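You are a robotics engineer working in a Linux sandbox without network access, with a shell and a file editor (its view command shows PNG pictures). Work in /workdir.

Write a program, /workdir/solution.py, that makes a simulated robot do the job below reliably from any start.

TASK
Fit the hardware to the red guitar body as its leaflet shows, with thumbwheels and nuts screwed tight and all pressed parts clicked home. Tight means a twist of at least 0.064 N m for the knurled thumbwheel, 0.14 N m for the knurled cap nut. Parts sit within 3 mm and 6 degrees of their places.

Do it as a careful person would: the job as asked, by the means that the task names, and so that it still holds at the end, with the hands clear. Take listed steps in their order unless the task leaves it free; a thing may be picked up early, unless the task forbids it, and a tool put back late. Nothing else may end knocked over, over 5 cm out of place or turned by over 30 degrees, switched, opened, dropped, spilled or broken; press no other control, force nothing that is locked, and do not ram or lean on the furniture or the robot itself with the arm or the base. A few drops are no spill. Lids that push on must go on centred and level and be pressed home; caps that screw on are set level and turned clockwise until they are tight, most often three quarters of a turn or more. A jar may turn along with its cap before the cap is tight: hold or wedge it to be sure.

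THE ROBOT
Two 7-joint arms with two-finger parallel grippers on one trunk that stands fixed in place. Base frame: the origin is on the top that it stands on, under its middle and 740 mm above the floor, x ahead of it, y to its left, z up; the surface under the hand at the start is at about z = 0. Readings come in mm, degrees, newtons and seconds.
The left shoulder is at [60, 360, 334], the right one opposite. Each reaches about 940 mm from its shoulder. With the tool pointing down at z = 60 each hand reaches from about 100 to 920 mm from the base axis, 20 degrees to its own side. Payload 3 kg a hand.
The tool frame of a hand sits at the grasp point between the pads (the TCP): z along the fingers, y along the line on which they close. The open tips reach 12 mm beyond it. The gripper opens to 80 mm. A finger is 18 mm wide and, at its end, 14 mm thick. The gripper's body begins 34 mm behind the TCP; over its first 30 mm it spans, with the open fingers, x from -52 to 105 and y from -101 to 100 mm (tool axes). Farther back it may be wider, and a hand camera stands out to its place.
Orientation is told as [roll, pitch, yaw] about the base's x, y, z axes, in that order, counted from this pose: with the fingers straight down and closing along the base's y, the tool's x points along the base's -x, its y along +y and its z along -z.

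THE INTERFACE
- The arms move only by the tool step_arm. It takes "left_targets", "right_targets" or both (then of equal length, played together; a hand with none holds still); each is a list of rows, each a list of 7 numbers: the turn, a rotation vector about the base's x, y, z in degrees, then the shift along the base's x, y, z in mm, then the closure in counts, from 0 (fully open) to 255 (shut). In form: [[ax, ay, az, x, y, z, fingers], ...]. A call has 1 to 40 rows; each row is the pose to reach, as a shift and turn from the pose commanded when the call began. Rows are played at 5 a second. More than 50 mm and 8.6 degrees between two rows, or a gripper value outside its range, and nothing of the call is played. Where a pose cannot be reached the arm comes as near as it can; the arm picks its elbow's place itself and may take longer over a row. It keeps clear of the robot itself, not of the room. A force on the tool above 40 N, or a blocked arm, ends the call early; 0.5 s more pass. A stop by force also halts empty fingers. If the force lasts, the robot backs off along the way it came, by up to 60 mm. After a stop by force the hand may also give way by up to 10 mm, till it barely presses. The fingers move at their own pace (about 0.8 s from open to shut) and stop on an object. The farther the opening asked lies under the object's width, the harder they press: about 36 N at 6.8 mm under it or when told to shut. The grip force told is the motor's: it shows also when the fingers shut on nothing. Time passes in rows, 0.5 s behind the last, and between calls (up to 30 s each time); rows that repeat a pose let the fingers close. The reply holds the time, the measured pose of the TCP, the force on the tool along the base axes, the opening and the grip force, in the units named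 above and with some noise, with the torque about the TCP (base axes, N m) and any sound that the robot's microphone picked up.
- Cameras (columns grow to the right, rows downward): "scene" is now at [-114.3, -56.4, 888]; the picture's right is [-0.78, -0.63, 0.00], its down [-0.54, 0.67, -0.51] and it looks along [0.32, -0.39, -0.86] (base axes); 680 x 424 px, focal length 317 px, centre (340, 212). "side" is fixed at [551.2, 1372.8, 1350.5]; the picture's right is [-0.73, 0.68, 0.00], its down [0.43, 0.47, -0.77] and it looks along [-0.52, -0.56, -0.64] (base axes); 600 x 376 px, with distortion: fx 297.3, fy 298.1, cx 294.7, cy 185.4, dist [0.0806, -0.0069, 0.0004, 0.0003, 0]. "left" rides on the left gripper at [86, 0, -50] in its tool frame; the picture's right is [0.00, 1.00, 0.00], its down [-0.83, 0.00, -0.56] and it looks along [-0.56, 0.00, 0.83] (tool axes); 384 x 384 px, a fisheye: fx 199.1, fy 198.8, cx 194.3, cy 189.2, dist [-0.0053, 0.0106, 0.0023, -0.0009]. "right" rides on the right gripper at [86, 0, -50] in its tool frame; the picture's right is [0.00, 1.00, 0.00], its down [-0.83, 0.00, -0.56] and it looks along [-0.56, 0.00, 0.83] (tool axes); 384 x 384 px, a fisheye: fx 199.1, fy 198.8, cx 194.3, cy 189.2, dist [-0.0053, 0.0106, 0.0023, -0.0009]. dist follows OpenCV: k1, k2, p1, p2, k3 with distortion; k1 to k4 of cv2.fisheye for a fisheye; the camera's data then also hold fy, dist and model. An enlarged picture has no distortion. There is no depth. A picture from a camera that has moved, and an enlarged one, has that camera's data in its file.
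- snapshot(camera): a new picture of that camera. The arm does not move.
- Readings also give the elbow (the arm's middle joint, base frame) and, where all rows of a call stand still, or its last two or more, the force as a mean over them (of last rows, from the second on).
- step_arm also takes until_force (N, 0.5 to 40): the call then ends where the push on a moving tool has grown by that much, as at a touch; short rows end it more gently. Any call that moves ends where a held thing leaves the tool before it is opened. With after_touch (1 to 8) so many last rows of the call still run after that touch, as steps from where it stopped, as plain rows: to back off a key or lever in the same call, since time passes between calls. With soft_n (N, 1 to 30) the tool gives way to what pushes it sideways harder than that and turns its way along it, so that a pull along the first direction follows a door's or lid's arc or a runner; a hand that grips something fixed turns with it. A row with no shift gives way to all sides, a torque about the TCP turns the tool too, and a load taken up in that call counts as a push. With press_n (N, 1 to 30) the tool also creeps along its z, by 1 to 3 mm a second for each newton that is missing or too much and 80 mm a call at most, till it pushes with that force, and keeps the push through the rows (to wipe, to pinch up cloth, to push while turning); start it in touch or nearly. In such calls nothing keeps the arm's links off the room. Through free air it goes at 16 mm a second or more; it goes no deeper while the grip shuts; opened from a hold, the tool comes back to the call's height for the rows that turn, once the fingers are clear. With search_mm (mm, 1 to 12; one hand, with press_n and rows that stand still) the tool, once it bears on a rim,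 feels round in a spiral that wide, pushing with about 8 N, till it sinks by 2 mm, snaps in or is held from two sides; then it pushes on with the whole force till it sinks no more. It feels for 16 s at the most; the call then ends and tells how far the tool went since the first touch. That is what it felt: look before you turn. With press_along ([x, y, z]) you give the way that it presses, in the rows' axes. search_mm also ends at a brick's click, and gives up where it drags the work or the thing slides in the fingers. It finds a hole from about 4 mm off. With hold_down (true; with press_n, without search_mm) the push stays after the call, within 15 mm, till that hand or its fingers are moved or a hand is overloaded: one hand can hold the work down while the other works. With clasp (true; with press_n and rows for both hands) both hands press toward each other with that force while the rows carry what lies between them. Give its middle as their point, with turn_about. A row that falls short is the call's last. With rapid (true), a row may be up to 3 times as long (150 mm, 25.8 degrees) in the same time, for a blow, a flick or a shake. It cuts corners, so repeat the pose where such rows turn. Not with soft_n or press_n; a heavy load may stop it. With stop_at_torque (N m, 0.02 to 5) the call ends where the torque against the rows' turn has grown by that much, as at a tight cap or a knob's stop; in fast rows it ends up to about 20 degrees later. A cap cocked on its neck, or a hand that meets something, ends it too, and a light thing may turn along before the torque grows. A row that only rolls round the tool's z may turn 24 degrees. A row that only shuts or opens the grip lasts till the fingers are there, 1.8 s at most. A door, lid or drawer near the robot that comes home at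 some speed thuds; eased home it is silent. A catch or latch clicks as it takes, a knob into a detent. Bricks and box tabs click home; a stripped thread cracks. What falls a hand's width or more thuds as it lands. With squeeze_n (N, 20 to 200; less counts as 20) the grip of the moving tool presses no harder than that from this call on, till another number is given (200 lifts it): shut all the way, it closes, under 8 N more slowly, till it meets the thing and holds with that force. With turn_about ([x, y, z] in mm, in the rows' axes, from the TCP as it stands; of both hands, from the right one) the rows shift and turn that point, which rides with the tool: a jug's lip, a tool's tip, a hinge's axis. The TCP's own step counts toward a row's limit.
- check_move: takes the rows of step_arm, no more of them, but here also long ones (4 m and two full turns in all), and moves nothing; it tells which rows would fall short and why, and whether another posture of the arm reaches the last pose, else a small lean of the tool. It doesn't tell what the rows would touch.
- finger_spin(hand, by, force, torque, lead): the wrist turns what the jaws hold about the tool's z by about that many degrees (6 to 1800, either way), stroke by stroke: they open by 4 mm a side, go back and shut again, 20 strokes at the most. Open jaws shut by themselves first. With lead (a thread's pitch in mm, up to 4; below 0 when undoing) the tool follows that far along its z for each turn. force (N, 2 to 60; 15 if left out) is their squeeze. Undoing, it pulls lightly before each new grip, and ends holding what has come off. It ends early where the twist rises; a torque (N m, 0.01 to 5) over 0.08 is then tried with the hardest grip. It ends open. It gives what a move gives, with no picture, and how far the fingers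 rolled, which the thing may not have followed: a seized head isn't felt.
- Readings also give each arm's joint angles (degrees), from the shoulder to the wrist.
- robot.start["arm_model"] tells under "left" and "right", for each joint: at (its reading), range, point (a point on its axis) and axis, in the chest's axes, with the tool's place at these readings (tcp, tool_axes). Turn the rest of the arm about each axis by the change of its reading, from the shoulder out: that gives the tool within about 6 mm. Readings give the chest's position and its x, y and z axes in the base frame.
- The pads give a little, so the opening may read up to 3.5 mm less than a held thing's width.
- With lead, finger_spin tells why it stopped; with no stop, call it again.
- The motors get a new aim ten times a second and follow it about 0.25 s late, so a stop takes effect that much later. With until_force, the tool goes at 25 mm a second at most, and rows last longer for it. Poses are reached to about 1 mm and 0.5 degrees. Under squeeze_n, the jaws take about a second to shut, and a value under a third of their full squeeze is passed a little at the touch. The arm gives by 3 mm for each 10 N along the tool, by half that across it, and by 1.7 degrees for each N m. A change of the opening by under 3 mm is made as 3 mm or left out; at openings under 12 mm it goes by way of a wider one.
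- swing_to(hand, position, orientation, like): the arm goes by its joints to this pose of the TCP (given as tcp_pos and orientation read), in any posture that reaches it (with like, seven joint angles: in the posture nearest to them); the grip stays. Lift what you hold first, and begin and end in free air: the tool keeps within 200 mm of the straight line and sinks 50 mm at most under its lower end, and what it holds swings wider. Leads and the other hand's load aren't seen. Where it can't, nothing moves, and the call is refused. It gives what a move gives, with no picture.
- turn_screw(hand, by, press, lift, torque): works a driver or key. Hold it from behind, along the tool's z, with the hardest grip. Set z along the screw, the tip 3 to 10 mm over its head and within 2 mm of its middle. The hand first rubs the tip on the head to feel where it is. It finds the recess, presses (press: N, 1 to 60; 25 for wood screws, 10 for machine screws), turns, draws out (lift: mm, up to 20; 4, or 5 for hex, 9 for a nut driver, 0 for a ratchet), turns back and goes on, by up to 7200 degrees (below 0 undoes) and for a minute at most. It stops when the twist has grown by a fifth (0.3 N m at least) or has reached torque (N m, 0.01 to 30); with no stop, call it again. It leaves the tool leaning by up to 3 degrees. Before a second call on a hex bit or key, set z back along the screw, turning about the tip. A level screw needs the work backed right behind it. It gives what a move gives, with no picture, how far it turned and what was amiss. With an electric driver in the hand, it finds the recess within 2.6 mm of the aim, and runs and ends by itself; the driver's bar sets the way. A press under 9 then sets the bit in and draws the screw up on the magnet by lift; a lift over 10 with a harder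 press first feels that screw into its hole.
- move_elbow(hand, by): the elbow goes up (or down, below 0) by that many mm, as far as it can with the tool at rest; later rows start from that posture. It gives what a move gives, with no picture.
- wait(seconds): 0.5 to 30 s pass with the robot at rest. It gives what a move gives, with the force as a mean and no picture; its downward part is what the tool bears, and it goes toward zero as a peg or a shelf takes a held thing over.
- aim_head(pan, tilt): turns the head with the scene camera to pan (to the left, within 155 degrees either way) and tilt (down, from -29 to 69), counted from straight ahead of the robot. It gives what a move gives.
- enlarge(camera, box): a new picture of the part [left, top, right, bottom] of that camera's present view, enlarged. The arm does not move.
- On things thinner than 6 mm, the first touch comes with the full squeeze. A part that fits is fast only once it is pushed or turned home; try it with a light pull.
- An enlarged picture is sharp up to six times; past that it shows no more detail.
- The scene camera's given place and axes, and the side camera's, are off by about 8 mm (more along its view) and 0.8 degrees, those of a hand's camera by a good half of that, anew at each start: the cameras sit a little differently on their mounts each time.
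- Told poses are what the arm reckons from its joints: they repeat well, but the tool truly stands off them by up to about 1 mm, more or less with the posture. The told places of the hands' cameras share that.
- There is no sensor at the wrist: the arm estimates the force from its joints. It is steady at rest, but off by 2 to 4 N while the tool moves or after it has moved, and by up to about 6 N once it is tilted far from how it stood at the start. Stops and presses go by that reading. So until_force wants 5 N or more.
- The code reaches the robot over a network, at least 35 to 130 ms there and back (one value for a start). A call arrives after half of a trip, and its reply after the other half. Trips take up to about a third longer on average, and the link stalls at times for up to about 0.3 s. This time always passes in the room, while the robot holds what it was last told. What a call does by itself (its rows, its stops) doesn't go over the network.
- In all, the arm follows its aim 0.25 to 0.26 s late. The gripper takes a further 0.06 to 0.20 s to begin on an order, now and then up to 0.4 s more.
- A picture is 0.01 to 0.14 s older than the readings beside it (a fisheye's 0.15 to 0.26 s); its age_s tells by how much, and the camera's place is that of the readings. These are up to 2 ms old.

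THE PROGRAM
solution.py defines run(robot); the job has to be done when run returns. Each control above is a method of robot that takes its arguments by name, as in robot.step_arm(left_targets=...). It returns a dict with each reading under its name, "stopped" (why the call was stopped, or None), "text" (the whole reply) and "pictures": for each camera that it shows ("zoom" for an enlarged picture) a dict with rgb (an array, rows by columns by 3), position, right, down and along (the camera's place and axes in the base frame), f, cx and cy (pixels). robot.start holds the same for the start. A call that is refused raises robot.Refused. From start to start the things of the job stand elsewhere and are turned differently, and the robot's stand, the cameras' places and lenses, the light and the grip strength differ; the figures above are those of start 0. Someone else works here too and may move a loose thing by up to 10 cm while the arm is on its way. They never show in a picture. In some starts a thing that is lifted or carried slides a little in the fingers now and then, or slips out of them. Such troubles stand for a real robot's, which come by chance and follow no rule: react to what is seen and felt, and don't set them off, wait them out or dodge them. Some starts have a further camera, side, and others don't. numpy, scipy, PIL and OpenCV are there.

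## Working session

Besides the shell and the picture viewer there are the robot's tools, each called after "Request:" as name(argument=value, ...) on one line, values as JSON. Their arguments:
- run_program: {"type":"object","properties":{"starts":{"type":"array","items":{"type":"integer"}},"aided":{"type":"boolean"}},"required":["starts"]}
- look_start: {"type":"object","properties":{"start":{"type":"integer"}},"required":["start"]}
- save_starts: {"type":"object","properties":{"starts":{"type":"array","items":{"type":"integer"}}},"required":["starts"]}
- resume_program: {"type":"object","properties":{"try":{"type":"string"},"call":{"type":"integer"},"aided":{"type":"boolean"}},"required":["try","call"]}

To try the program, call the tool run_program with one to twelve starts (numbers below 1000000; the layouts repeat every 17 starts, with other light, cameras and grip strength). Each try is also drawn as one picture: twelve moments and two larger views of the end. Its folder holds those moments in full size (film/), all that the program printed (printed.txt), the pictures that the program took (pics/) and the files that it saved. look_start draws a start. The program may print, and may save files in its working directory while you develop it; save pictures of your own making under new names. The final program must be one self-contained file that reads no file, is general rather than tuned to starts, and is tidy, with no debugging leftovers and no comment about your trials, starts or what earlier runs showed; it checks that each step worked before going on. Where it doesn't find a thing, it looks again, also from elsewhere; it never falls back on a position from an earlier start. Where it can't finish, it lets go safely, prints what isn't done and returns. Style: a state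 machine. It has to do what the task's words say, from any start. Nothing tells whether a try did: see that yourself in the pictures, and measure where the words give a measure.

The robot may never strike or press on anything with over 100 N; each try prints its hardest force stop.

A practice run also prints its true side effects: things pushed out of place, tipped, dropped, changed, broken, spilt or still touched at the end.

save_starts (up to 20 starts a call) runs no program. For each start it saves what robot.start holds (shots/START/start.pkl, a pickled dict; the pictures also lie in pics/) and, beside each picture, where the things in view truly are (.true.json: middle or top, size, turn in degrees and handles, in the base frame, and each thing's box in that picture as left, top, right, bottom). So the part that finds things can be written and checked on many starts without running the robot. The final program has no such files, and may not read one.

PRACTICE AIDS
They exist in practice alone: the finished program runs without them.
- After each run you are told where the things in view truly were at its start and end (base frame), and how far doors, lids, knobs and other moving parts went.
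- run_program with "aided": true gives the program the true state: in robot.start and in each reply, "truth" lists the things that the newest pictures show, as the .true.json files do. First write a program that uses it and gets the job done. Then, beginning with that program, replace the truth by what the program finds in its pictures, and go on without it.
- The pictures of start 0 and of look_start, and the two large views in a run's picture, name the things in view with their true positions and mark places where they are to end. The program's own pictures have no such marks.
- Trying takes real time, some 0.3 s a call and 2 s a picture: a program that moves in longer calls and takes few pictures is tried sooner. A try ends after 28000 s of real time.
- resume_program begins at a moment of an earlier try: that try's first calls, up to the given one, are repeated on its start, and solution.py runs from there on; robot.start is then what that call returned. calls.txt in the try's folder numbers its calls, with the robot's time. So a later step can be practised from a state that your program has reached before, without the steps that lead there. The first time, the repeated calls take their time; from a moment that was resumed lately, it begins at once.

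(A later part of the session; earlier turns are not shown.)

Request:
run_program(starts=[810,811,812,813,814,815,816,817,818,819])

```text
start 810: the program ran to its end; ended at 4608 s after 3001 calls; force stops 1, the hardest at 40 N; side effects: none; picture: runs/045_start810/film.png
truly, at the start (base frame, mm): gold pickup middle [417.0, 357.0, 10.0], turned 179.0 degrees; black pickup middle [159.0, 250.0, 10.0], turned -73.0 degrees; preamp battery middle [217.0, -4.0, 9.0], turned -106.0 degrees; guitar bridge middle [187.0, -94.0, 8.0], turned -89.0 degrees; gold tailpiece middle [100.0, -187.0, 7.0], turned 46.0 degrees; cream pickup ring middle [334.0, 241.0, 18.0], turned -92.0 degrees; cream pickup ring middle [331.0, 157.0, 18.0], turned -92.0 degrees; white pickguard middle [428.0, 198.0, 16.0], turned -92.0 degrees; four-pot control panel middle [312.0, -403.0, 15.0], turned 171.0 degrees; black control knob middle [526.0, -262.0, 9.0], turned 43.0 degrees; black control knob middle [514.0, -52.0, 9.0], turned -101.0 degrees; black control knob middle [230.0, -483.0, 9.0], turned -132.0 degrees; black control knob middle [410.0, -313.0, 9.0], turned -47.0 degrees; toggle switch middle [320.0, -328.0, 19.0], turned 20.0 degrees; orange switch cap middle [483.0, -467.0, 31.0], turned -83.0 degrees; gold output jack middle [568.0, -399.0, 13.0], turned 58.0 degrees
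truly, at the end (base frame, mm): gold pickup middle [381.0, -9.0, 48.0], turned -90.0 degrees; black pickup middle [381.0, -97.0, 48.0], turned 90.0 degrees; preamp battery middle [302.0, -20.0, 43.0], turned -90.0 degrees; guitar bridge middle [380.0, -141.0, 68.0], turned 90.0 degrees; gold tailpiece middle [380.0, -187.0, 57.0], turned -90.0 degrees; cream pickup ring middle [380.0, -97.0, 54.0], turned 90.0 degrees; cream pickup ring middle [380.0, -9.0, 54.0], turned 90.0 degrees; white pickguard middle [301.0, -17.0, 57.0], turned -90.0 degrees; four-pot control panel middle [288.0, -163.0, 52.0], turned 90.0 degrees; black control knob middle [288.0, -106.0, 64.0], turned 19.0 degrees; black control knob middle [288.0, -182.0, 64.0], turned -174.0 degrees; black control knob middle [288.0, -220.0, 64.0], turned 175.0 degrees; black control knob middle [288.0, -144.0, 64.0], turned -17.0 degrees; toggle switch middle [468.0, 50.0, 54.0], turned -80.0 degrees; orange switch cap middle [468.0, 50.0, 70.0], turned 0.0 degrees; gold output jack middle [338.0, -240.0, 48.0], turned -14.0 degrees
LOCATE (tailpiece): it is not where it was
PICK (bridge): it has slipped out of the fingers
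SET_DOWN (tailpiece): the left arm cannot swing there
SET_DOWN (tailpiece): the left arm cannot swing there
SET_DOWN (tailpiece): the left arm cannot swing there
SET_DOWN (tailpiece): the left arm cannot swing there
SET_DOWN (tailpiece): the left arm cannot swing there
SET_DOWN (tailpiece): the left arm cannot swing there
SET_DOWN (tailpiece): it has turned by 9 degrees in the fingers
LOCATE (thumbwheel): the swing was stopped: stopped (right hand): the force on the tool passed its limit at 40 N (the readings are from after the stop); the commanded pose is now the measured one
The black pickup lies tipped by 3 degrees.
LOCATE (knob): it is not where it was
PICK (knob): it has slipped out of the fingers
Step 2: the tailpiece is fitted (-0.2 mm, 1.01).
Step 2: the thumbwheel is fitted (+0.5 mm, 0.95).
Step 2: the thumbwheel is fitted (+0.5 mm, 0.98).
Step 3: the bridge is fitted (-0.1 mm, 0.88).
Step 3: the cap nut is fitted (+0.1 mm, 0.73).
Step 3: the cap nut is fitted (+0.3 mm, 0.66).
Step 4: the battery is fitted (-1.5 mm, 1.06).
Step 4: the black pickup is fitted (-0.9 mm, 0.77).
Step 4: the gold pickup is fitted (-1.2 mm, 0.99).
Step 5: the pickguard is fitted (+0.3 mm, 1.16).
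Step 5: the pickup ring is fitted (+0.3 mm, 1.23).
Step 5: the pickup ring is fitted (+0.2 mm, 1.21).
Step 6: the toggle switch is fitted (+0.0 mm, 0.62).
Step 6: the output jack is fitted (+0.0 mm, 0.69).
Step 6: the control panel is fitted (-0.3 mm, 0.77).
Step 7: the switch cap is fitted (-0.0 mm, 0.64).
Step 7: the knob is fitted (+0.2 mm, 0.98).
Step 7: the knob is fitted (+0.0 mm, 0.83).
Step 7: the knob is fitted (+0.2 mm, 0.90).
LOCATE (knob): it is not where it was
The knob lies tipped by 90 degrees.
The knob lies tipped by 90 degrees.
Step 7: the knob is fitted (+0.1 mm, 0.83).
Step 3: the bridge is fitted (-0.1 mm, 0.88).
All the hardware is fitted.

start 811: the program ran to its end; ended at 3122 s after 2100 calls; force stops 1, the hardest at 43 N; side effects: none; picture: runs/045_start811/film.png
truly, at the start (base frame, mm): gold pickup middle [177.0, 110.0, 10.0], turned 75.0 degrees; black pickup middle [174.0, -62.0, 10.0], turned 64.0 degrees; preamp battery middle [66.0, 230.0, 9.0], turned -46.0 degrees; guitar bridge middle [146.0, -237.0, 8.0], turned -53.0 degrees; gold tailpiece middle [566.0, -405.0, 7.0], turned -77.0 degrees; cream pickup ring middle [362.0, 333.0, 18.0], turned -105.0 degrees; cream pickup ring middle [340.0, 252.0, 18.0], turned -105.0 degrees; white pickguard middle [444.0, 269.0, 16.0], turned -105.0 degrees; four-pot control panel middle [337.0, -489.0, 15.0], turned 0.0 degrees; black control knob middle [517.0, 62.0, 9.0], turned -172.0 degrees; black control knob middle [328.0, -282.0, 9.0], turned 144.0 degrees; black control knob middle [582.0, -324.0, 9.0], turned -53.0 degrees; black control knob middle [547.0, -472.0, 9.0], turned 43.0 degrees; toggle switch middle [207.0, -337.0, 19.0], turned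 114.0 degrees; orange switch cap middle [422.0, -422.0, 31.0], turned -93.0 degrees; gold output jack middle [493.0, -317.0, 13.0], turned -120.0 degrees
truly, at the end (base frame, mm): gold pickup middle [380.0, -8.0, 48.0], turned -90.0 degrees; black pickup middle [380.0, -97.0, 48.0], turned 90.0 degrees; guitar bridge middle [380.0, -141.0, 68.0], turned 90.0 degrees; gold tailpiece middle [380.0, -187.0, 57.0], turned -90.0 degrees; cream pickup ring middle [380.0, -9.0, 54.0], turned -90.0 degrees; cream pickup ring middle [380.0, -97.0, 54.0], turned 90.0 degrees; white pickguard middle [301.0, -17.0, 57.0], turned -90.0 degrees; four-pot control panel middle [288.0, -163.0, 52.0], turned 90.0 degrees; black control knob middle [288.0, -106.0, 64.0], turned 132.0 degrees; black control knob middle [288.0, -220.0, 64.0], turned 32.0 degrees; black control knob middle [288.0, -182.0, 64.0], turned 51.0 degrees; black control knob middle [288.0, -144.0, 64.0], turned -152.0 degrees; toggle switch middle [468.0, 50.0, 54.0], turned 121.0 degrees; orange switch cap middle [468.0, 50.0, 70.0], turned -80.0 degrees; gold output jack middle [338.0, -240.0, 48.0], turned -131.0 degrees; knurled thumbwheel middle [417.0, -141.0, 57.0], turned 50.0 degrees
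LOCATE (thumbwheel): it is not where it was
Step 2: the tailpiece is fitted (+0.3 mm, 0.98).
PICK (thumbwheel): it has slipped out of the fingers
Step 2: the thumbwheel is fitted (+0.2 mm, 0.93).
Step 2: the thumbwheel is fitted (+0.3 mm, 0.94).
Step 3: the bridge is fitted (-0.0 mm, 0.74).
INSERT (cap nut): it sticks 8.4 mm above its seat
RECOVER (cap nut): the hand does not get up: stopped in row 3 (right hand): the force on the tool passed its limit at 43 N (the readings are from after the stop); the commanded pose is now the measured one
INSERT (cap nut): it sticks 8.7 mm above its seat
Step 3: the cap nut is fitted (-0.5 mm, 0.74).
Step 3: the cap nut is fitted (+0.0 mm, 0.72).
Step 4: the battery is fitted (-0.1 mm, 0.94).
PICK (black pickup): it has slipped out of the fingers
Step 4: the black pickup is fitted (-1.6 mm, 0.84).
Step 4: the gold pickup is fitted (-0.9 mm, 1.03).
Step 5: the pickguard is fitted (+0.5 mm, 1.08).
Step 5: the pickup ring is fitted (+0.6 mm, 1.16).
Step 5: the pickup ring is fitted (+0.3 mm, 1.14).
Step 6: the toggle switch is fitted (+0.1 mm, 0.61).
Step 6: the output jack is fitted (-0.1 mm, 0.71).
Step 6: the control panel is fitted (+0.1 mm, 0.78).
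Step 7: the switch cap is fitted (-0.3 mm, 0.64).
Step 7: the knob is fitted (+0.0 mm, 0.84).
Step 7: the knob is fitted (+0.1 mm, 0.82).
Step 7: the knob is fitted (+0.1 mm, 0.88).
Step 7: the knob is fitted (+0.0 mm, 0.83).
Step 3: the bridge is fitted (+0.2 mm, 0.79).
All the hardware is fitted.

start 812: the program ran to its end; ended at 3039 s after 1917 calls; force stops 0; side effects: none; picture: runs/045_start812/film.png
truly, at the start (base frame, mm): gold pickup middle [266.0, -86.0, 10.0], turned 67.0 degrees; black pickup middle [226.0, -176.0, 10.0], turned -2.0 degrees; preamp battery middle [344.0, -276.0, 9.0], turned -51.0 degrees; guitar bridge middle [142.0, -544.0, 8.0], turned -34.0 degrees; gold tailpiece middle [197.0, -780.0, 7.0], turned -101.0 degrees; cream pickup ring middle [466.0, -86.0, 18.0], turned -83.0 degrees; cream pickup ring middle [477.0, -169.0, 18.0], turned -83.0 degrees; white pickguard middle [566.0, -114.0, 16.0], turned -83.0 degrees; four-pot control panel middle [215.0, -874.0, 15.0], turned 176.0 degrees; black control knob middle [301.0, -708.0, 9.0], turned -147.0 degrees; black control knob middle [562.0, -825.0, 9.0], turned -117.0 degrees; black control knob middle [410.0, -751.0, 9.0], turned -109.0 degrees; toggle switch middle [361.0, -723.0, 19.0], turned 101.0 degrees; gold output jack middle [623.0, -781.0, 13.0], turned 134.0 degrees; knurled thumbwheel middle [76.0, -685.0, 4.0], turned 123.0 degrees; knurled cap nut middle [433.0, -289.0, 8.0], turned -135.0 degrees
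truly, at the end (base frame, mm): gold pickup middle [381.0, -409.0, 48.0], turned 90.0 degrees; black pickup middle [380.0, -497.0, 48.0], turned 90.0 degrees; preamp battery middle [302.0, -419.0, 43.0], turned -90.0 degrees; guitar bridge middle [380.0, -541.0, 68.0], turned 90.0 degrees; gold tailpiece middle [381.0, -587.0, 57.0], turned -90.0 degrees; cream pickup ring middle [380.0, -409.0, 54.0], turned 90.0 degrees; cream pickup ring middle [380.0, -497.0, 54.0], turned 90.0 degrees; white pickguard middle [301.0, -417.0, 57.0], turned -90.0 degrees; four-pot control panel middle [288.0, -563.0, 52.0], turned -90.0 degrees; black control knob middle [288.0, -506.0, 64.0], turned -11.0 degrees; black control knob middle [288.0, -620.0, 64.0], turned -76.0 degrees; toggle switch middle [468.0, -350.0, 54.0], turned 117.0 degrees; orange switch cap middle [468.0, -350.0, 70.0], turned -46.0 degrees; knurled thumbwheel middle [343.0, -541.0, 57.0], turned -135.0 degrees; knurled cap nut middle [339.0, -587.0, 70.0], turned -173.0 degrees; knurled thumbwheel middle [417.0, -541.0, 57.0], turned -146.0 degrees
Step 2: the tailpiece is fitted (+0.2 mm, 0.97).
Step 2: the thumbwheel is fitted (+0.0 mm, 0.78).
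Step 2: the thumbwheel is fitted (+0.3 mm, 0.86).
Step 3: the bridge is fitted (+0.2 mm, 0.83).
Step 3: the cap nut is fitted (-0.2 mm, 0.76).
Step 3: the cap nut is fitted (+0.1 mm, 0.77).
Step 4: the battery is fitted (-0.0 mm, 0.98).
Step 4: the black pickup is fitted (-1.0 mm, 0.77).
Step 4: the gold pickup is fitted (-1.6 mm, 1.07).
Step 5: the pickguard is fitted (+0.4 mm, 1.12).
PICK (pickup ring): it has slipped out of the fingers
Step 5: the pickup ring is fitted (+0.5 mm, 1.19).
Step 5: the pickup ring is fitted (+0.2 mm, 1.16).
Step 6: the toggle switch is fitted (+0.0 mm, 0.70).
Step 6: the output jack is fitted (+0.1 mm, 0.69).
Step 6: the control panel is fitted (+0.1 mm, 0.79).
Step 7: the switch cap is fitted (-0.2 mm, 0.65).
Step 7: the knob is fitted (+0.2 mm, 0.81).
Step 7: the knob is fitted (+0.1 mm, 0.83).
Step 7: the knob is fitted (+0.3 mm, 0.85).
Step 7: the knob is fitted (+0.2 mm, 0.84).
Step 3: the bridge is fitted (+0.1 mm, 0.85).
All the hardware is fitted.

start 813: the program ran to its end; ended at 3408 s after 2208 calls; force stops 2, the hardest at 40 N; side effects: none; picture: runs/045_start813/film.png
truly, at the start (base frame, mm): gold pickup middle [165.0, -236.0, 10.0], turned -48.0 degrees; black pickup middle [191.0, -56.0, 10.0], turned 169.0 degrees; preamp battery middle [254.0, -17.0, 9.0], turned 95.0 degrees; guitar bridge middle [158.0, -463.0, 8.0], turned -23.0 degrees; gold tailpiece middle [117.0, -577.0, 7.0], turned 156.0 degrees; cream pickup ring middle [407.0, -16.0, 18.0], turned -97.0 degrees; cream pickup ring middle [397.0, -100.0, 18.0], turned -97.0 degrees; white pickguard middle [497.0, -67.0, 16.0], turned -97.0 degrees; four-pot control panel middle [229.0, -766.0, 15.0], turned 163.0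 degrees; black control knob middle [522.0, -382.0, 9.0], turned 37.0 degrees; black control knob middle [284.0, -605.0, 9.0], turned -29.0 degrees; black control knob middle [214.0, -679.0, 9.0], turned 126.0 degrees; toggle switch middle [438.0, -783.0, 19.0], turned -113.0 degrees; gold output jack middle [469.0, -644.0, 13.0], turned -167.0 degrees; knurled thumbwheel middle [212.0, -572.0, 4.0], turned -37.0 degrees; knurled cap nut middle [312.0, 15.0, 8.0], turned 38.0 degrees
truly, at the end (base frame, mm): gold pickup middle [380.0, -309.0, 48.0], turned 90.0 degrees; black pickup middle [381.0, -398.0, 48.0], turned -90.0 degrees; preamp battery middle [302.0, -319.0, 43.0], turned -89.0 degrees; guitar bridge middle [380.0, -441.0, 68.0], turned 90.0 degrees; gold tailpiece middle [381.0, -487.0, 57.0], turned 90.0 degrees; cream pickup ring middle [380.0, -309.0, 54.0], turned 90.0 degrees; cream pickup ring middle [380.0, -397.0, 54.0], turned 90.0 degrees; white pickguard middle [301.0, -317.0, 57.0], turned -90.0 degrees; four-pot control panel middle [288.0, -463.0, 52.0], turned 90.0 degrees; black control knob middle [288.0, -406.0, 64.0], turned -152.0 degrees; black control knob middle [288.0, -444.0, 64.0], turned -131.0 degrees; black control knob middle [288.0, -520.0, 64.0], turned 180.0 degrees; black control knob middle [288.0, -482.0, 64.0], turned -76.0 degrees; toggle switch middle [468.0, -250.0, 54.0], turned -114.0 degrees; orange switch cap middle [468.0, -250.0, 70.0], turned 136.0 degrees; gold output jack middle [338.0, -540.0, 48.0], turned -152.0 degrees
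SET_DOWN (gold pickup): the left arm cannot swing there
Step 2: the tailpiece is fitted (+0.3 mm, 0.95).
Step 2: the thumbwheel is fitted (-0.2 mm, 0.83).
Step 2: the thumbwheel is fitted (+0.1 mm, 0.88).
Step 3: the bridge is fitted (-0.1 mm, 0.85).
Step 3: the cap nut is fitted (-0.0 mm, 0.81).
Step 3: the cap nut is fitted (+0.1 mm, 0.64).
Step 4: the battery is fitted (-0.1 mm, 1.00).
Step 4: the black pickup is fitted (-1.3 mm, 0.82).
Step 4: the gold pickup is fitted (-0.5 mm, 1.05).
Step 5: the pickguard is fitted (+0.3 mm, 1.16).
Step 5: the pickup ring is fitted (+0.1 mm, 1.26).
CARRY (pickup ring): the swing was stopped: stopped (right hand): the held thing left the tool; the commanded pose is now the measured one
Step 5: the pickup ring is fitted (+0.3 mm, 1.19).
Step 6: the toggle switch is fitted (+0.3 mm, 0.67).
Step 6: the output jack is fitted (+0.1 mm, 0.68).
Step 6: the control panel is fitted (+0.1 mm, 0.72).
Step 7: the switch cap is fitted (+0.1 mm, 0.70).
Step 7: the knob is fitted (+0.1 mm, 0.83).
Step 7: the knob is fitted (+0.3 mm, 0.88).
Step 7: the knob is fitted (+0.2 mm, 0.82).
Step 7: the knob is fitted (+0.3 mm, 0.83).
Step 3: the bridge is fitted (+0.0 mm, 0.88).
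All the hardware is fitted.

start 814: the program ran to its end; ended at 3287 s after 2100 calls; force stops 1, the hardest at 40 N; side effects: none; picture: runs/045_start814/film.png
truly, at the start (base frame, mm): gold pickup middle [221.0, 4.0, 10.0], turned -28.0 degrees; black pickup middle [165.0, -194.0, 10.0], turned -134.0 degrees; preamp battery middle [194.0, -324.0, 9.0], turned 125.0 degrees; guitar bridge middle [555.0, -659.0, 8.0], turned 0.0 degrees; gold tailpiece middle [61.0, -586.0, 7.0], turned -81.0 degrees; cream pickup ring middle [387.0, 1.0, 18.0], turned -72.0 degrees; cream pickup ring middle [412.0, -79.0, 18.0], turned -72.0 degrees; white pickguard middle [490.0, -8.0, 16.0], turned -72.0 degrees; four-pot control panel middle [320.0, -760.0, 15.0], turned 0.0 degrees; black control knob middle [270.0, -570.0, 9.0], turned -73.0 degrees; black control knob middle [502.0, -563.0, 9.0], turned -22.0 degrees; toggle switch middle [370.0, -644.0, 19.0], turned -22.0 degrees; gold output jack middle [694.0, -738.0, 13.0], turned -94.0 degrees; knurled cap nut middle [504.0, -177.0, 8.0], turned -144.0 degrees; knurled thumbwheel middle [403.0, -812.0, 4.0], turned 104.0 degrees; knurled cap nut middle [588.0, -66.0, 8.0], turned 147.0 degrees
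truly, at the end (base frame, mm): gold pickup middle [381.0, -308.0, 48.0], turned -90.0 degrees; black pickup middle [380.0, -397.0, 48.0], turned -90.0 degrees; guitar bridge middle [380.0, -441.0, 68.0], turned 90.0 degrees; gold tailpiece middle [381.0, -487.0, 57.0], turned 90.0 degrees; cream pickup ring middle [380.0, -309.0, 54.0], turned 90.0 degrees; cream pickup ring middle [380.0, -397.0, 54.0], turned -90.0 degrees; white pickguard middle [301.0, -317.0, 57.0], turned -90.0 degrees; four-pot control panel middle [288.0, -463.0, 52.0], turned -90.0 degrees; black control knob middle [288.0, -482.0, 64.0], turned -141.0 degrees; black control knob middle [288.0, -406.0, 64.0], turned 135.0 degrees; black control knob middle [288.0, -444.0, 64.0], turned -133.0 degrees; toggle switch middle [468.0, -250.0, 54.0], turned -20.0 degrees; orange switch cap middle [468.0, -250.0, 70.0], turned -144.0 degrees; knurled thumbwheel middle [417.0, -441.0, 57.0], turned -13.0 degrees; knurled cap nut middle [339.0, -487.0, 70.0], turned -118.0 degrees; knurled thumbwheel middle [343.0, -441.0, 57.0], turned -169.0 degrees
LOCATE (thumbwheel): it is not where it was
Step 2: the tailpiece is fitted (-0.0 mm, 0.97).
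Step 2: the thumbwheel is fitted (+0.3 mm, 0.84).
Step 2: the thumbwheel is fitted (+0.2 mm, 0.83).
Step 3: the bridge is fitted (-0.2 mm, 0.81).
Step 3: the cap nut is fitted (+0.1 mm, 0.70).
Step 3: the cap nut is fitted (+0.1 mm, 0.75).
Step 4: the battery is fitted (-0.2 mm, 0.91).
Step 4: the black pickup is fitted (-1.4 mm, 0.91).
Step 4: the gold pickup is fitted (-1.1 mm, 1.00).
Step 5: the pickguard is fitted (+0.3 mm, 1.16).
Step 5: the pickup ring is fitted (+0.2 mm, 1.28).
Step 5: the pickup ring is fitted (+0.2 mm, 1.18).
Step 6: the toggle switch is fitted (+0.1 mm, 0.68).
Step 6: the output jack is fitted (+0.0 mm, 0.70).
Step 6: the control panel is fitted (-0.1 mm, 0.74).
Step 7: the switch cap is fitted (+0.1 mm, 0.66).
Step 7: the knob is fitted (+0.2 mm, 0.80).
Step 7: the knob is fitted (+0.2 mm, 0.87).
Step 7: the knob is fitted (+0.2 mm, 0.91).
Step 7: the knob is fitted (+0.2 mm, 0.89).
Step 3: the bridge is fitted (+0.1 mm, 0.81).
All the hardware is fitted.

start 815: the program ran to its end; ended at 3372 s after 2091 calls; force stops 0; side effects: none; picture: runs/045_start815/film.png
truly, at the start (base frame, mm): gold pickup middle [126.0, -90.0, 10.0], turned -89.0 degrees; black pickup middle [209.0, -410.0, 10.0], turned 169.0 degrees; preamp battery middle [230.0, -263.0, 9.0], turned 40.0 degrees; guitar bridge middle [125.0, -589.0, 8.0], turned -69.0 degrees; gold tailpiece middle [155.0, -778.0, 7.0], turned 51.0 degrees; cream pickup ring middle [385.0, -108.0, 18.0], turned -90.0 degrees; cream pickup ring middle [385.0, -192.0, 18.0], turned -90.0 degrees; white pickguard middle [481.0, -148.0, 16.0], turned -90.0 degrees; four-pot control panel middle [320.0, -860.0, 15.0], turned 0.0 degrees; black control knob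 middle [565.0, -814.0, 9.0], turned -150.0 degrees; black control knob middle [562.0, -749.0, 9.0], turned -51.0 degrees; black control knob middle [355.0, -740.0, 9.0], turned -60.0 degrees; toggle switch middle [221.0, -693.0, 19.0], turned -133.0 degrees; gold output jack middle [261.0, -808.0, 13.0], turned -151.0 degrees; knurled thumbwheel middle [316.0, -916.0, 4.0], turned 164.0 degrees; knurled cap nut middle [552.0, -109.0, 8.0], turned 179.0 degrees
truly, at the end (base frame, mm): gold pickup middle [380.0, -408.0, 48.0], turned 90.0 degrees; black pickup middle [380.0, -498.0, 48.0], turned -90.0 degrees; preamp battery middle [302.0, -418.0, 43.0], turned -90.0 degrees; guitar bridge middle [380.0, -541.0, 68.0], turned 90.0 degrees; gold tailpiece middle [380.0, -587.0, 57.0], turned -90.0 degrees; cream pickup ring middle [380.0, -409.0, 54.0], turned 90.0 degrees; cream pickup ring middle [380.0, -497.0, 54.0], turned -90.0 degrees; white pickguard middle [301.0, -417.0, 57.0], turned -90.0 degrees; four-pot control panel middle [288.0, -563.0, 52.0], turned -90.0 degrees; black control knob middle [288.0, -544.0, 64.0], turned -60.0 degrees; black control knob middle [288.0, -506.0, 64.0], turned 36.0 degrees; black control knob middle [288.0, -582.0, 64.0], turned -60.0 degrees; black control knob middle [288.0, -620.0, 64.0], turned -60.0 degrees; toggle switch middle [468.0, -350.0, 54.0], turned -121.0 degrees; orange switch cap middle [468.0, -350.0, 70.0], turned 108.0 degrees; gold output jack middle [338.0, -640.0, 48.0], turned -150.0 degrees
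LOCATE (black pickup): the move fell short: out of reach
Step 2: the tailpiece is fitted (-0.0 mm, 0.95).
Step 2: the thumbwheel is fitted (+0.1 mm, 0.84).
Step 2: the thumbwheel is fitted (+0.1 mm, 0.90).
Step 3: the bridge is fitted (+0.0 mm, 0.85).
Step 3: the cap nut is fitted (+0.1 mm, 0.63).
Step 3: the cap nut is fitted (+0.0 mm, 0.74).
LOCATE (battery): it is not where it was
Step 4: the battery is fitted (-0.5 mm, 1.01).
Step 4: the black pickup is fitted (-1.7 mm, 0.83).
Step 4: the gold pickup is fitted (-1.2 mm, 1.01).
Step 5: the pickguard is fitted (+0.4 mm, 1.17).
Step 5: the pickup ring is fitted (+0.4 mm, 1.23).
Step 5: the pickup ring is fitted (+0.2 mm, 1.24).
Step 6: the toggle switch is fitted (+0.1 mm, 0.62).
Step 6: the output jack is fitted (+0.1 mm, 0.66).
Step 6: the control panel is fitted (+0.2 mm, 0.73).
Step 7: the switch cap is fitted (+0.2 mm, 0.51).
Step 7: the knob is fitted (+0.1 mm, 0.85).
Step 7: the knob is fitted (+0.2 mm, 0.89).
Step 7: the knob is fitted (+0.2 mm, 0.83).
Step 7: the knob is fitted (+0.2 mm, 0.83).
Step 3: the bridge is fitted (+0.1 mm, 0.87).
All the hardware is fitted.

start 816: the program ran to its end; ended at 2950 s after 1885 calls; force stops 1, the hardest at 40 N; side effects: none; picture: runs/045_start816/film.png
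truly, at the start (base frame, mm): gold pickup middle [143.0, -46.0, 10.0], turned 72.0 degrees; black pickup middle [213.0, -177.0, 10.0], turned 136.0 degrees; preamp battery middle [189.0, -374.0, 9.0], turned 98.0 degrees; guitar bridge middle [194.0, -528.0, 8.0], turned 47.0 degrees; gold tailpiece middle [151.0, -675.0, 7.0], turned 139.0 degrees; cream pickup ring middle [408.0, -82.0, 18.0], turned -81.0 degrees; cream pickup ring middle [421.0, -164.0, 18.0], turned -81.0 degrees; white pickguard middle [509.0, -106.0, 16.0], turned -81.0 degrees; four-pot control panel middle [287.0, -892.0, 15.0], turned 169.0 degrees; black control knob middle [226.0, -633.0, 9.0], turned -38.0 degrees; black control knob middle [625.0, -858.0, 9.0], turned 149.0 degrees; black control knob middle [291.0, -691.0, 9.0], turned 130.0 degrees; black control knob middle [517.0, -830.0, 9.0], turned -83.0 degrees; toggle switch middle [410.0, -766.0, 19.0], turned -3.0 degrees; orange switch cap middle [466.0, -819.0, 31.0], turned -91.0 degrees; gold output jack middle [233.0, -723.0, 13.0], turned 173.0 degrees
truly, at the end (base frame, mm): gold pickup middle [380.0, -408.0, 48.0], turned 90.0 degrees; black pickup middle [380.0, -497.0, 48.0], turned 90.0 degrees; preamp battery middle [302.0, -419.0, 43.0], turned -90.0 degrees; guitar bridge middle [380.0, -541.0, 68.0], turned 90.0 degrees; gold tailpiece middle [381.0, -587.0, 57.0], turned -90.0 degrees; cream pickup ring middle [380.0, -409.0, 54.0], turned 90.0 degrees; cream pickup ring middle [380.0, -497.0, 54.0], turned -90.0 degrees; white pickguard middle [301.0, -417.0, 57.0], turned -90.0 degrees; four-pot control panel middle [288.0, -563.0, 52.0], turned 90.0 degrees; black control knob middle [288.0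, -506.0, 64.0], turned 145.0 degrees; black control knob middle [288.0, -544.0, 64.0], turned -59.0 degrees; black control knob middle [288.0, -582.0, 64.0], turned 24.0 degrees; black control knob middle [288.0, -620.0, 64.0], turned -102.0 degrees; toggle switch middle [468.0, -350.0, 54.0], turned 0.0 degrees; orange switch cap middle [468.0, -350.0, 70.0], turned -108.0 degrees; gold output jack middle [338.0, -640.0, 48.0], turned 173.0 degrees
SET_DOWN (cap nut): the swing was stopped: stopped (right hand): the held thing left the tool; the commanded pose is now the measured one
Step 2: the tailpiece is fitted (+0.4 mm, 0.95).
Step 2: the thumbwheel is fitted (+0.0 mm, 0.79).
Step 2: the thumbwheel is fitted (+0.3 mm, 0.75).
Step 3: the bridge is fitted (+0.1 mm, 0.78).
Step 3: the cap nut is fitted (+0.1 mm, 0.63).
Step 3: the cap nut is fitted (+0.3 mm, 0.76).
Step 4: the battery is fitted (-0.0 mm, 1.04).
Step 4: the black pickup is fitted (-1.8 mm, 0.86).
Step 4: the gold pickup is fitted (-1.3 mm, 1.03).
Step 5: the pickguard is fitted (+0.6 mm, 1.15).
Step 5: the pickup ring is fitted (+0.5 mm, 1.10).
Step 5: the pickup ring is fitted (+0.4 mm, 1.15).
Step 6: the toggle switch is fitted (-0.1 mm, 0.61).
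Step 6: the output jack is fitted (+0.1 mm, 0.68).
Step 6: the control panel is fitted (+0.3 mm, 0.70).
Step 7: the switch cap is fitted (-0.3 mm, 0.65).
Step 7: the knob is fitted (+0.1 mm, 0.87).
Step 7: the knob is fitted (+0.1 mm, 0.86).
Step 7: the knob is fitted (+0.1 mm, 0.78).
Step 7: the knob is fitted (+0.0 mm, 0.77).
Step 3: the bridge is fitted (+0.1 mm, 0.72).
All the hardware is fitted.

start 817: the program ran to its end; ended at 2930 s after 1808 calls; force stops 1, the hardest at 40 N; side effects: none; picture: runs/045_start817/film.png
truly, at the start (base frame, mm): gold pickup middle [273.0, -34.0, 10.0], turned 69.0 degrees; black pickup middle [673.0, -174.0, 10.0], turned -65.0 degrees; preamp battery middle [281.0, -281.0, 9.0], turned 80.0 degrees; guitar bridge middle [184.0, -698.0, 8.0], turned 25.0 degrees; gold tailpiece middle [159.0, -587.0, 7.0], turned -161.0 degrees; cream pickup ring middle [396.0, -162.0, 18.0], turned -90.0 degrees; cream pickup ring middle [396.0, -246.0, 18.0], turned -90.0 degrees; white pickguard middle [492.0, -202.0, 16.0], turned -90.0 degrees; four-pot control panel middle [205.0, -794.0, 15.0], turned -179.0 degrees; black control knob middle [588.0, -792.0, 9.0], turned 40.0 degrees; black control knob middle [586.0, -746.0, 9.0], turned -173.0 degrees; black control knob middle [295.0, -696.0, 9.0], turned 13.0 degrees; black control knob middle [457.0, -881.0, 9.0], turned -78.0 degrees; toggle switch middle [384.0, -730.0, 26.0], turned 162.0 degrees; orange switch cap middle [473.0, -816.0, 31.0], turned -97.0 degrees; knurled thumbwheel middle [390.0, -723.0, 4.0], turned -103.0 degrees
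truly, at the end (base frame, mm): gold pickup middle [381.0, -408.0, 48.0], turned -90.0 degrees; black pickup middle [380.0, -497.0, 48.0], turned -90.0 degrees; preamp battery middle [303.0, -418.0, 43.0], turned -90.0 degrees; guitar bridge middle [380.0, -541.0, 68.0], turned 90.0 degrees; gold tailpiece middle [380.0, -587.0, 57.0], turned 90.0 degrees; cream pickup ring middle [380.0, -409.0, 54.0], turned 90.0 degrees; cream pickup ring middle [380.0, -497.0, 54.0], turned -90.0 degrees; white pickguard middle [301.0, -417.0, 57.0], turned -90.0 degrees; four-pot control panel middle [288.0, -563.0, 52.0], turned -90.0 degrees; black control knob middle [288.0, -506.0, 64.0], turned -140.0 degrees; black control knob middle [288.0, -544.0, 64.0], turned -25.0 degrees; black control knob middle [288.0, -620.0, 64.0], turned 27.0 degrees; black control knob middle [288.0, -582.0, 64.0], turned -134.0 degrees; toggle switch middle [468.0, -350.0, 54.0], turned 180.0 degrees; orange switch cap middle [468.0, -350.0, 70.0], turned -82.0 degrees; gold output jack middle [338.0, -640.0, 48.0], turned -126.0 degrees
SET_DOWN (battery): the swing was stopped: stopped (right hand): the held thing left the tool; the commanded pose is now the measured one
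Step 2: the tailpiece is fitted (+0.1 mm, 0.91).
Step 2: the thumbwheel is fitted (+0.1 mm, 0.83).
The thumbwheel has not been found.
Step 2: the thumbwheel is fitted (+0.2 mm, 0.81).
Step 3: the bridge is fitted (-0.0 mm, 0.83).
Step 3: the cap nut is fitted (+0.0 mm, 0.71).
Step 3: the cap nut is fitted (-0.1 mm, 0.73).
Step 4: the battery is fitted (+0.4 mm, 1.06).
Step 4: the black pickup is fitted (-1.9 mm, 0.78).
Step 4: the gold pickup is fitted (-1.0 mm, 1.04).
Step 5: the pickguard is fitted (+0.4 mm, 1.11).
Step 5: the pickup ring is fitted (+0.5 mm, 1.20).
Step 5: the pickup ring is fitted (+0.2 mm, 1.11).
Step 6: the toggle switch is fitted (+0.2 mm, 0.69).
Step 6: the output jack is fitted (+0.1 mm, 0.66).
Step 6: the control panel is fitted (-0.1 mm, 0.76).
Step 7: the switch cap is fitted (-0.3 mm, 0.68).
Step 7: the knob is fitted (+0.1 mm, 0.85).
Step 7: the knob is fitted (-0.2 mm, 0.80).
Step 7: the knob is fitted (-0.1 mm, 0.81).
Step 7: the knob is fitted (-0.1 mm, 0.81).
Step 3: the bridge is fitted (-0.1 mm, 0.80).
All the hardware is fitted.

start 818: the program ran to its end; ended at 4585 s after 2888 calls; force stops 2, the hardest at 40 N; side effects: none; picture: runs/045_start818/film.png
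truly, at the start (base frame, mm): gold pickup middle [203.0, 67.0, 10.0], turned 9.0 degrees; black pickup middle [144.0, -94.0, 10.0], turned 173.0 degrees; preamp battery middle [132.0, 50.0, 9.0], turned -137.0 degrees; guitar bridge middle [116.0, -474.0, 8.0], turned 150.0 degrees; gold tailpiece middle [304.0, -390.0, 7.0], turned 97.0 degrees; cream pickup ring middle [386.0, 212.0, 18.0], turned -88.0 degrees; cream pickup ring middle [389.0, 128.0, 18.0], turned -88.0 degrees; white pickguard middle [484.0, 176.0, 16.0], turned -88.0 degrees; four-pot control panel middle [321.0, -540.0, 15.0], turned -178.0 degrees; black control knob middle [222.0, -303.0, 9.0], turned 152.0 degrees; black control knob middle [565.0, -516.0, 9.0], turned -4.0 degrees; black control knob middle [505.0, -306.0, 9.0], turned 44.0 degrees; black control knob middle [556.0, -463.0, 9.0], turned 38.0 degrees; toggle switch middle [115.0, -248.0, 19.0], turned -108.0 degrees; orange switch cap middle [492.0, -489.0, 31.0], turned -77.0 degrees; gold output jack middle [256.0, -444.0, 13.0], turned -15.0 degrees
truly, at the end (base frame, mm): gold pickup middle [381.0, -58.0, 48.0], turned -90.0 degrees; black pickup middle [380.0, -146.0, 48.0], turned -90.0 degrees; preamp battery middle [302.0, -69.0, 43.0], turned -89.0 degrees; guitar bridge middle [380.0, -191.0, 68.0], turned 90.0 degrees; gold tailpiece middle [380.0, -237.0, 57.0], turned 90.0 degrees; cream pickup ring middle [380.0, -59.0, 54.0], turned -90.0 degrees; cream pickup ring middle [380.0, -147.0, 54.0], turned -90.0 degrees; white pickguard middle [301.0, -67.0, 57.0], turned -90.0 degrees; four-pot control panel middle [288.0, -213.0, 52.0], turned 90.0 degrees; black control knob middle [288.0, -156.0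, 64.0], turned 91.0 degrees; black control knob middle [288.0, -194.0, 64.0], turned -9.0 degrees; black control knob middle [288.0, -270.0, 64.0], turned -123.0 degrees; black control knob middle [288.0, -232.0, 64.0], turned -98.0 degrees; toggle switch middle [468.0, 0.0, 54.0], turned -66.0 degrees; orange switch cap middle [468.0, 0.0, 70.0], turned -76.0 degrees; gold output jack middle [338.0, -290.0, 48.0], turned 104.0 degrees
RAKE (tailpiece): the hand did not get down to it
PICK (bridge): it has slipped out of the fingers
LOCATE (tailpiece): it is not where it was
Step 2: the tailpiece is fitted (+0.3 mm, 0.93).
Step 2: the thumbwheel is fitted (+0.1 mm, 0.79).
Step 2: the thumbwheel is fitted (+0.3 mm, 0.97).
PICK (bridge): it has slipped out of the fingers
Step 3: the bridge is fitted (-0.0 mm, 0.81).
Step 3: the cap nut is fitted (-0.1 mm, 0.84).
Step 3: the cap nut is fitted (+0.1 mm, 0.72).
Step 4: the battery is fitted (+0.3 mm, 0.91).
Step 4: the black pickup is fitted (-1.6 mm, 0.78).
Step 4: the gold pickup is fitted (-1.4 mm, 1.05).
Step 5: the pickguard is fitted (+0.3 mm, 1.16).
Step 5: the pickup ring is fitted (+0.3 mm, 1.25).
Step 5: the pickup ring is fitted (+0.3 mm, 1.18).
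PICK (toggle switch): it has slipped out of the fingers
The toggle switch lies tipped by 60 degrees.
Step 6: the toggle switch is fitted (+0.2 mm, 0.63).
Step 6: the output jack is fitted (+0.2 mm, 0.66).
Step 6: the control panel is fitted (+0.0 mm, 0.72).
Step 7: the switch cap is fitted (-0.0 mm, 0.62).
Step 7: the knob is fitted (+0.3 mm, 0.82).
Step 7: the knob is fitted (+0.1 mm, 0.81).
Step 7: the knob is fitted (-0.0 mm, 0.76).
Step 7: the knob is fitted (+0.2 mm, 0.83).
Step 3: the bridge is fitted (-0.0 mm, 0.87).
All the hardware is fitted.

start 819: the program ran to its end; ended at 3030 s after 1987 calls; force stops 1, the hardest at 40 N; side effects: none; picture: runs/045_start819/film.png
truly, at the start (base frame, mm): gold pickup middle [246.0, 20.0, 10.0], turned -166.0 degrees; black pickup middle [201.0, -203.0, 10.0], turned -35.0 degrees; preamp battery middle [184.0, -397.0, 9.0], turned -84.0 degrees; guitar bridge middle [266.0, -704.0, 8.0], turned -83.0 degrees; gold tailpiece middle [156.0, -602.0, 7.0], turned -12.0 degrees; cream pickup ring middle [363.0, 16.0, 18.0], turned -77.0 degrees; cream pickup ring middle [382.0, -66.0, 18.0], turned -77.0 degrees; white pickguard middle [466.0, -2.0, 16.0], turned -77.0 degrees; four-pot control panel middle [320.0, -760.0, 15.0], turned 0.0 degrees; black control knob middle [549.0, -700.0, 9.0], turned -26.0 degrees; black control knob middle [626.0, -763.0, 9.0], turned -6.0 degrees; black control knob middle [592.0, -664.0, 9.0], turned 174.0 degrees; black control knob middle [343.0, -806.0, 9.0], turned 12.0 degrees; toggle switch middle [532.0, -632.0, 19.0], turned 19.0 degrees; gold output jack middle [361.0, -605.0, 13.0], turned 59.0 degrees; knurled thumbwheel middle [408.0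, -629.0, 4.0], turned -126.0 degrees
truly, at the end (base frame, mm): gold pickup middle [381.0, -309.0, 48.0], turned -90.0 degrees; black pickup middle [381.0, -398.0, 48.0], turned -90.0 degrees; preamp battery middle [302.0, -319.0, 43.0], turned -90.0 degrees; guitar bridge middle [380.0, -441.0, 68.0], turned 90.0 degrees; gold tailpiece middle [380.0, -487.0, 57.0], turned 90.0 degrees; cream pickup ring middle [380.0, -309.0, 54.0], turned 90.0 degrees; cream pickup ring middle [380.0, -397.0, 54.0], turned -90.0 degrees; white pickguard middle [301.0, -317.0, 57.0], turned -90.0 degrees; four-pot control panel middle [288.0, -463.0, 52.0], turned -90.0 degrees; black control knob middle [289.0, -520.0, 64.0], turned -26.0 degrees; black control knob middle [288.0, -406.0, 64.0], turned 174.0 degrees; black control knob middle [288.0, -482.0, 64.0], turned -113.0 degrees; black control knob middle [288.0, -444.0, 64.0], turned 133.0 degrees; toggle switch middle [468.0, -250.0, 54.0], turned 11.0 degrees; orange switch cap middle [468.0, -250.0, 70.0], turned 19.0 degrees; gold output jack middle [338.0, -540.0, 48.0], turned 43.0 degrees
Step 2: the tailpiece is fitted (-0.3 mm, 0.97).
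Step 2: the thumbwheel is fitted (-0.1 mm, 0.86).
Step 2: the thumbwheel is fitted (+0.2 mm, 0.92).
Step 3: the bridge is fitted (-0.3 mm, 0.81).
Step 3: the cap nut is fitted (-0.2 mm, 0.71).
Step 3: the cap nut is fitted (+0.3 mm, 0.76).
Step 4: the battery is fitted (-0.0 mm, 1.04).
Step 4: the black pickup is fitted (-1.9 mm, 0.94).
Step 4: the gold pickup is fitted (-1.8 mm, 1.03).
Step 5: the pickguard is fitted (+0.3 mm, 1.15).
The pickup ring is not home yet (-0.4 mm, 0.62).
The pickup ring is not home yet (-0.5 mm, 0.69).
The pickup ring is not home yet (+0.0 mm, 0.61).
Step 5: the pickup ring is fitted (+0.4 mm, 1.08).
Step 5: the pickup ring is fitted (+0.3 mm, 1.21).
Step 6: the toggle switch is fitted (+0.3 mm, 0.56).
Step 6: the output jack is fitted (+0.2 mm, 0.72).
Step 6: the control panel is fitted (-0.2 mm, 0.73).
Step 7: the switch cap is fitted (-0.1 mm, 0.66).
Step 7: the knob is fitted (+0.4 mm, 0.95).
Step 7: the knob is fitted (+0.3 mm, 0.86).
Step 7: the knob is fitted (+0.5 mm, 0.86).
Step 7: the knob is fitted (+0.3 mm, 0.86).
Step 3: the bridge is fitted (-0.1 mm, 0.87).
All the hardware is fitted.
```

```bash
cd /workdir; ls runs/045_start810 runs/045_start810/film; grep -n finger_spin runs/045_start812/calls.txt | head -20; python3 -c "
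from PIL import Image
print(Image.open('runs/045_start810/film.png').size)
import glob
for f in sorted(glob.glob('runs/045_start810/film/*')): print(f, Image.open(f).size if f.endswith(('png','jpg')) else '')"
```

```text
runs/045_start810:
calls.txt
film
film.png
pics
printed.txt
solution.py

runs/045_start810/film:
00_0s.png
01_75s.png
02_180s.png
03_379s.png
04_799s.png
05_1093s.png
06_1657s.png
07_2270s.png
08_2952s.png
09_3450s.png
10_4025s.png
11_4608s.png
527:527 797.2 s finger_spin
531:531 810.0 s finger_spin
535:535 822.7 s finger_spin
539:539 835.4 s finger_spin
543:543 848.6 s finger_spin
547:547 861.5 s finger_spin
551:551 874.2 s finger_spin
555:555 887.3 s finger_spin
559:559 900.6 s finger_spin
563:563 913.2 s finger_spin
569:569 927.7 s finger_spin
573:573 940.9 s finger_spin
577:577 953.9 s finger_spin
583:583 969.0 s finger_spin
587:587 981.9 s finger_spin
593:593 1002.0 s finger_spin
648:648 1068.3 s finger_spin
652:652 1081.3 s finger_spin
656:656 1094.3 s finger_spin
660:660 1107.3 s finger_spin
(1280, 1000)
runs/045_start810/film/00_0s.png (640, 400)
runs/045_start810/film/01_75s.png (640, 400)
runs/045_start810/film/02_180s.png (640, 400)
runs/045_start810/film/03_379s.png (640, 400)
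runs/045_start810/film/04_799s.png (640, 400)
runs/045_start810/film/05_1093s.png (640, 400)
runs/045_start810/film/06_1657s.png (640, 400)
runs/045_start810/film/07_2270s.png (640, 400)
runs/045_start810/film/08_2952s.png (640, 400)
runs/045_start810/film/09_3450s.png (640, 400)
runs/045_start810/film/10_4025s.png (640, 400)
runs/045_start810/film/11_4608s.png (640, 400)
```

View /workdir/runs/045_start810/film.png

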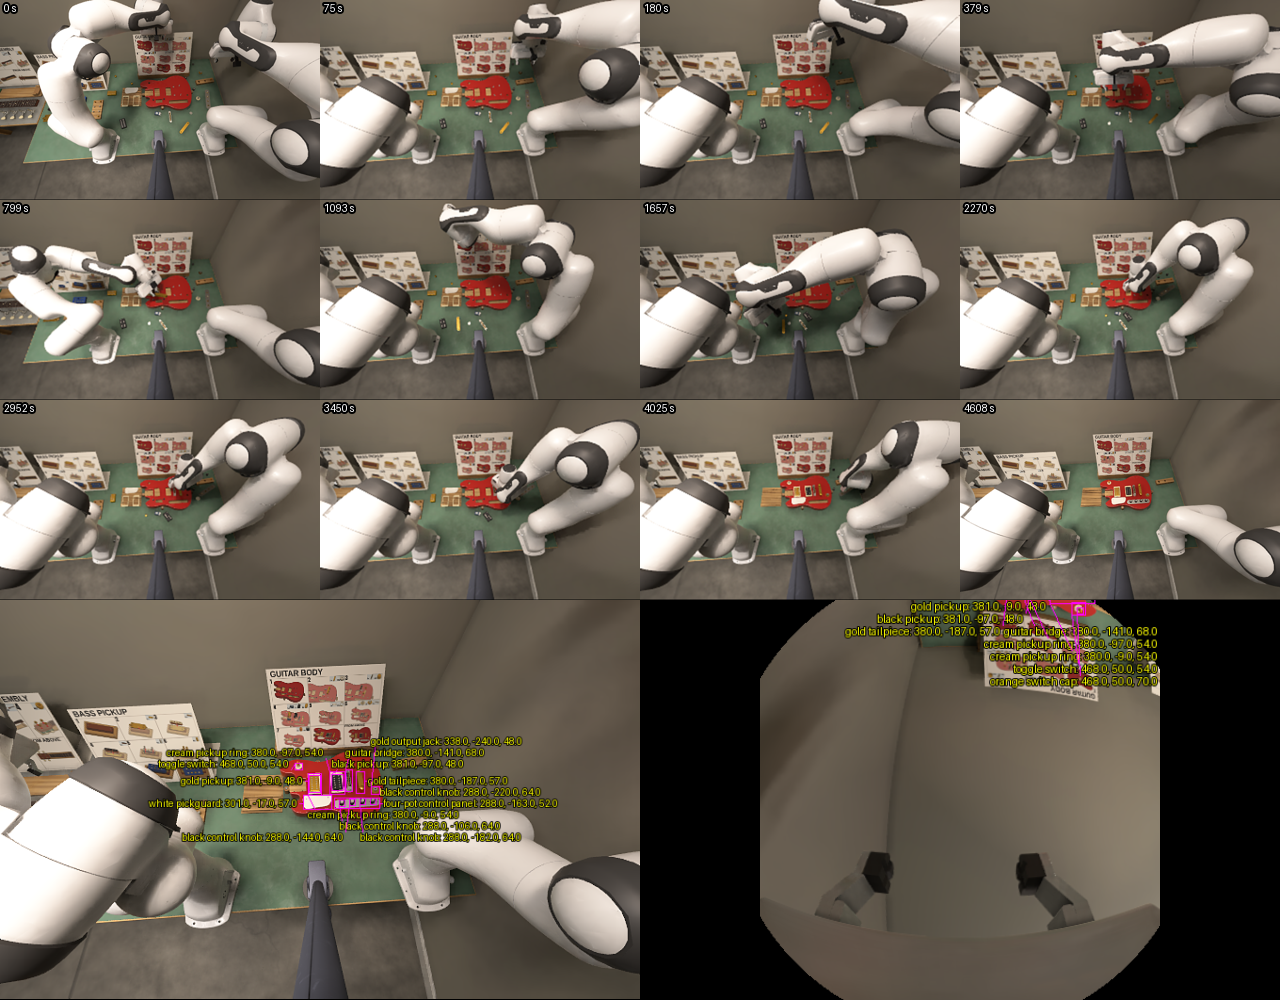

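```bash
cd /workdir; python3 - <<'E'
import glob,cv2,numpy as np
ims=[]
for s in range(810,820):
    fs=sorted(glob.glob('runs/045_start%d/pics/*_zoom.png'%s),key=lambda f:int(f.split('/')[-1].split('_')[0]))
    im=cv2.resize(cv2.imread(fs[-2]),(380,380),interpolation=cv2.INTER_AREA); cv2.putText(im,str(s),(5,20),0,0.7,(0,255,255),2); ims.append(im)
ims+= [ims[0]*0]*2
cv2.imwrite('pics/end45.png',np.vstack([np.hstack(ims[k:k+4]) for k in (0,4,8)]))
for s in range(810,820):
    L=[l.split() for l in open('runs/045_start%d/calls.txt'%s) if 'finger_spin' in l]
    t=np.array([float(l[1]) for l in L]); groups=np.split(t,np.flatnonzero(np.diff(t)>40)+1)
    print(s,[(len(g),round(g[-1]-g[-2],1)) for g in groups])
E
```

```text
810 [(16, np.float64(18.5)), (16, np.float64(18.1)), (23, np.float64(21.7)), (24, np.float64(18.4))]
811 [(16, np.float64(18.9)), (16, np.float64(17.2)), (23, np.float64(19.5)), (23, np.float64(19.3))]
812 [(16, np.float64(20.1)), (16, np.float64(19.8)), (24, np.float64(17.8)), (25, np.float64(21.3))]
813 [(16, np.float64(19.5)), (16, np.float64(19.5)), (23, np.float64(19.2)), (23, np.float64(19.3))]
814 [(16, np.float64(20.3)), (16, np.float64(19.4)), (25, np.float64(16.7)), (24, np.float64(21.7))]
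815 [(16, np.float64(22.2)), (16, np.float64(22.0)), (23, np.float64(19.8)), (24, np.float64(16.9))]
816 [(16, np.float64(22.8)), (16, np.float64(19.8)), (25, np.float64(20.3)), (24, np.float64(16.8))]
817 [(16, np.float64(19.7)), (16, np.float64(20.2)), (24, np.float64(20.4)), (23, np.float64(27.6))]
818 [(16, np.float64(20.1)), (16, np.float64(18.0)), (24, np.float64(18.5)), (24, np.float64(20.8))]
819 [(16, np.float64(21.5)), (16, np.float64(17.7)), (24, np.float64(17.5)), (23, np.float64(19.9))]
```

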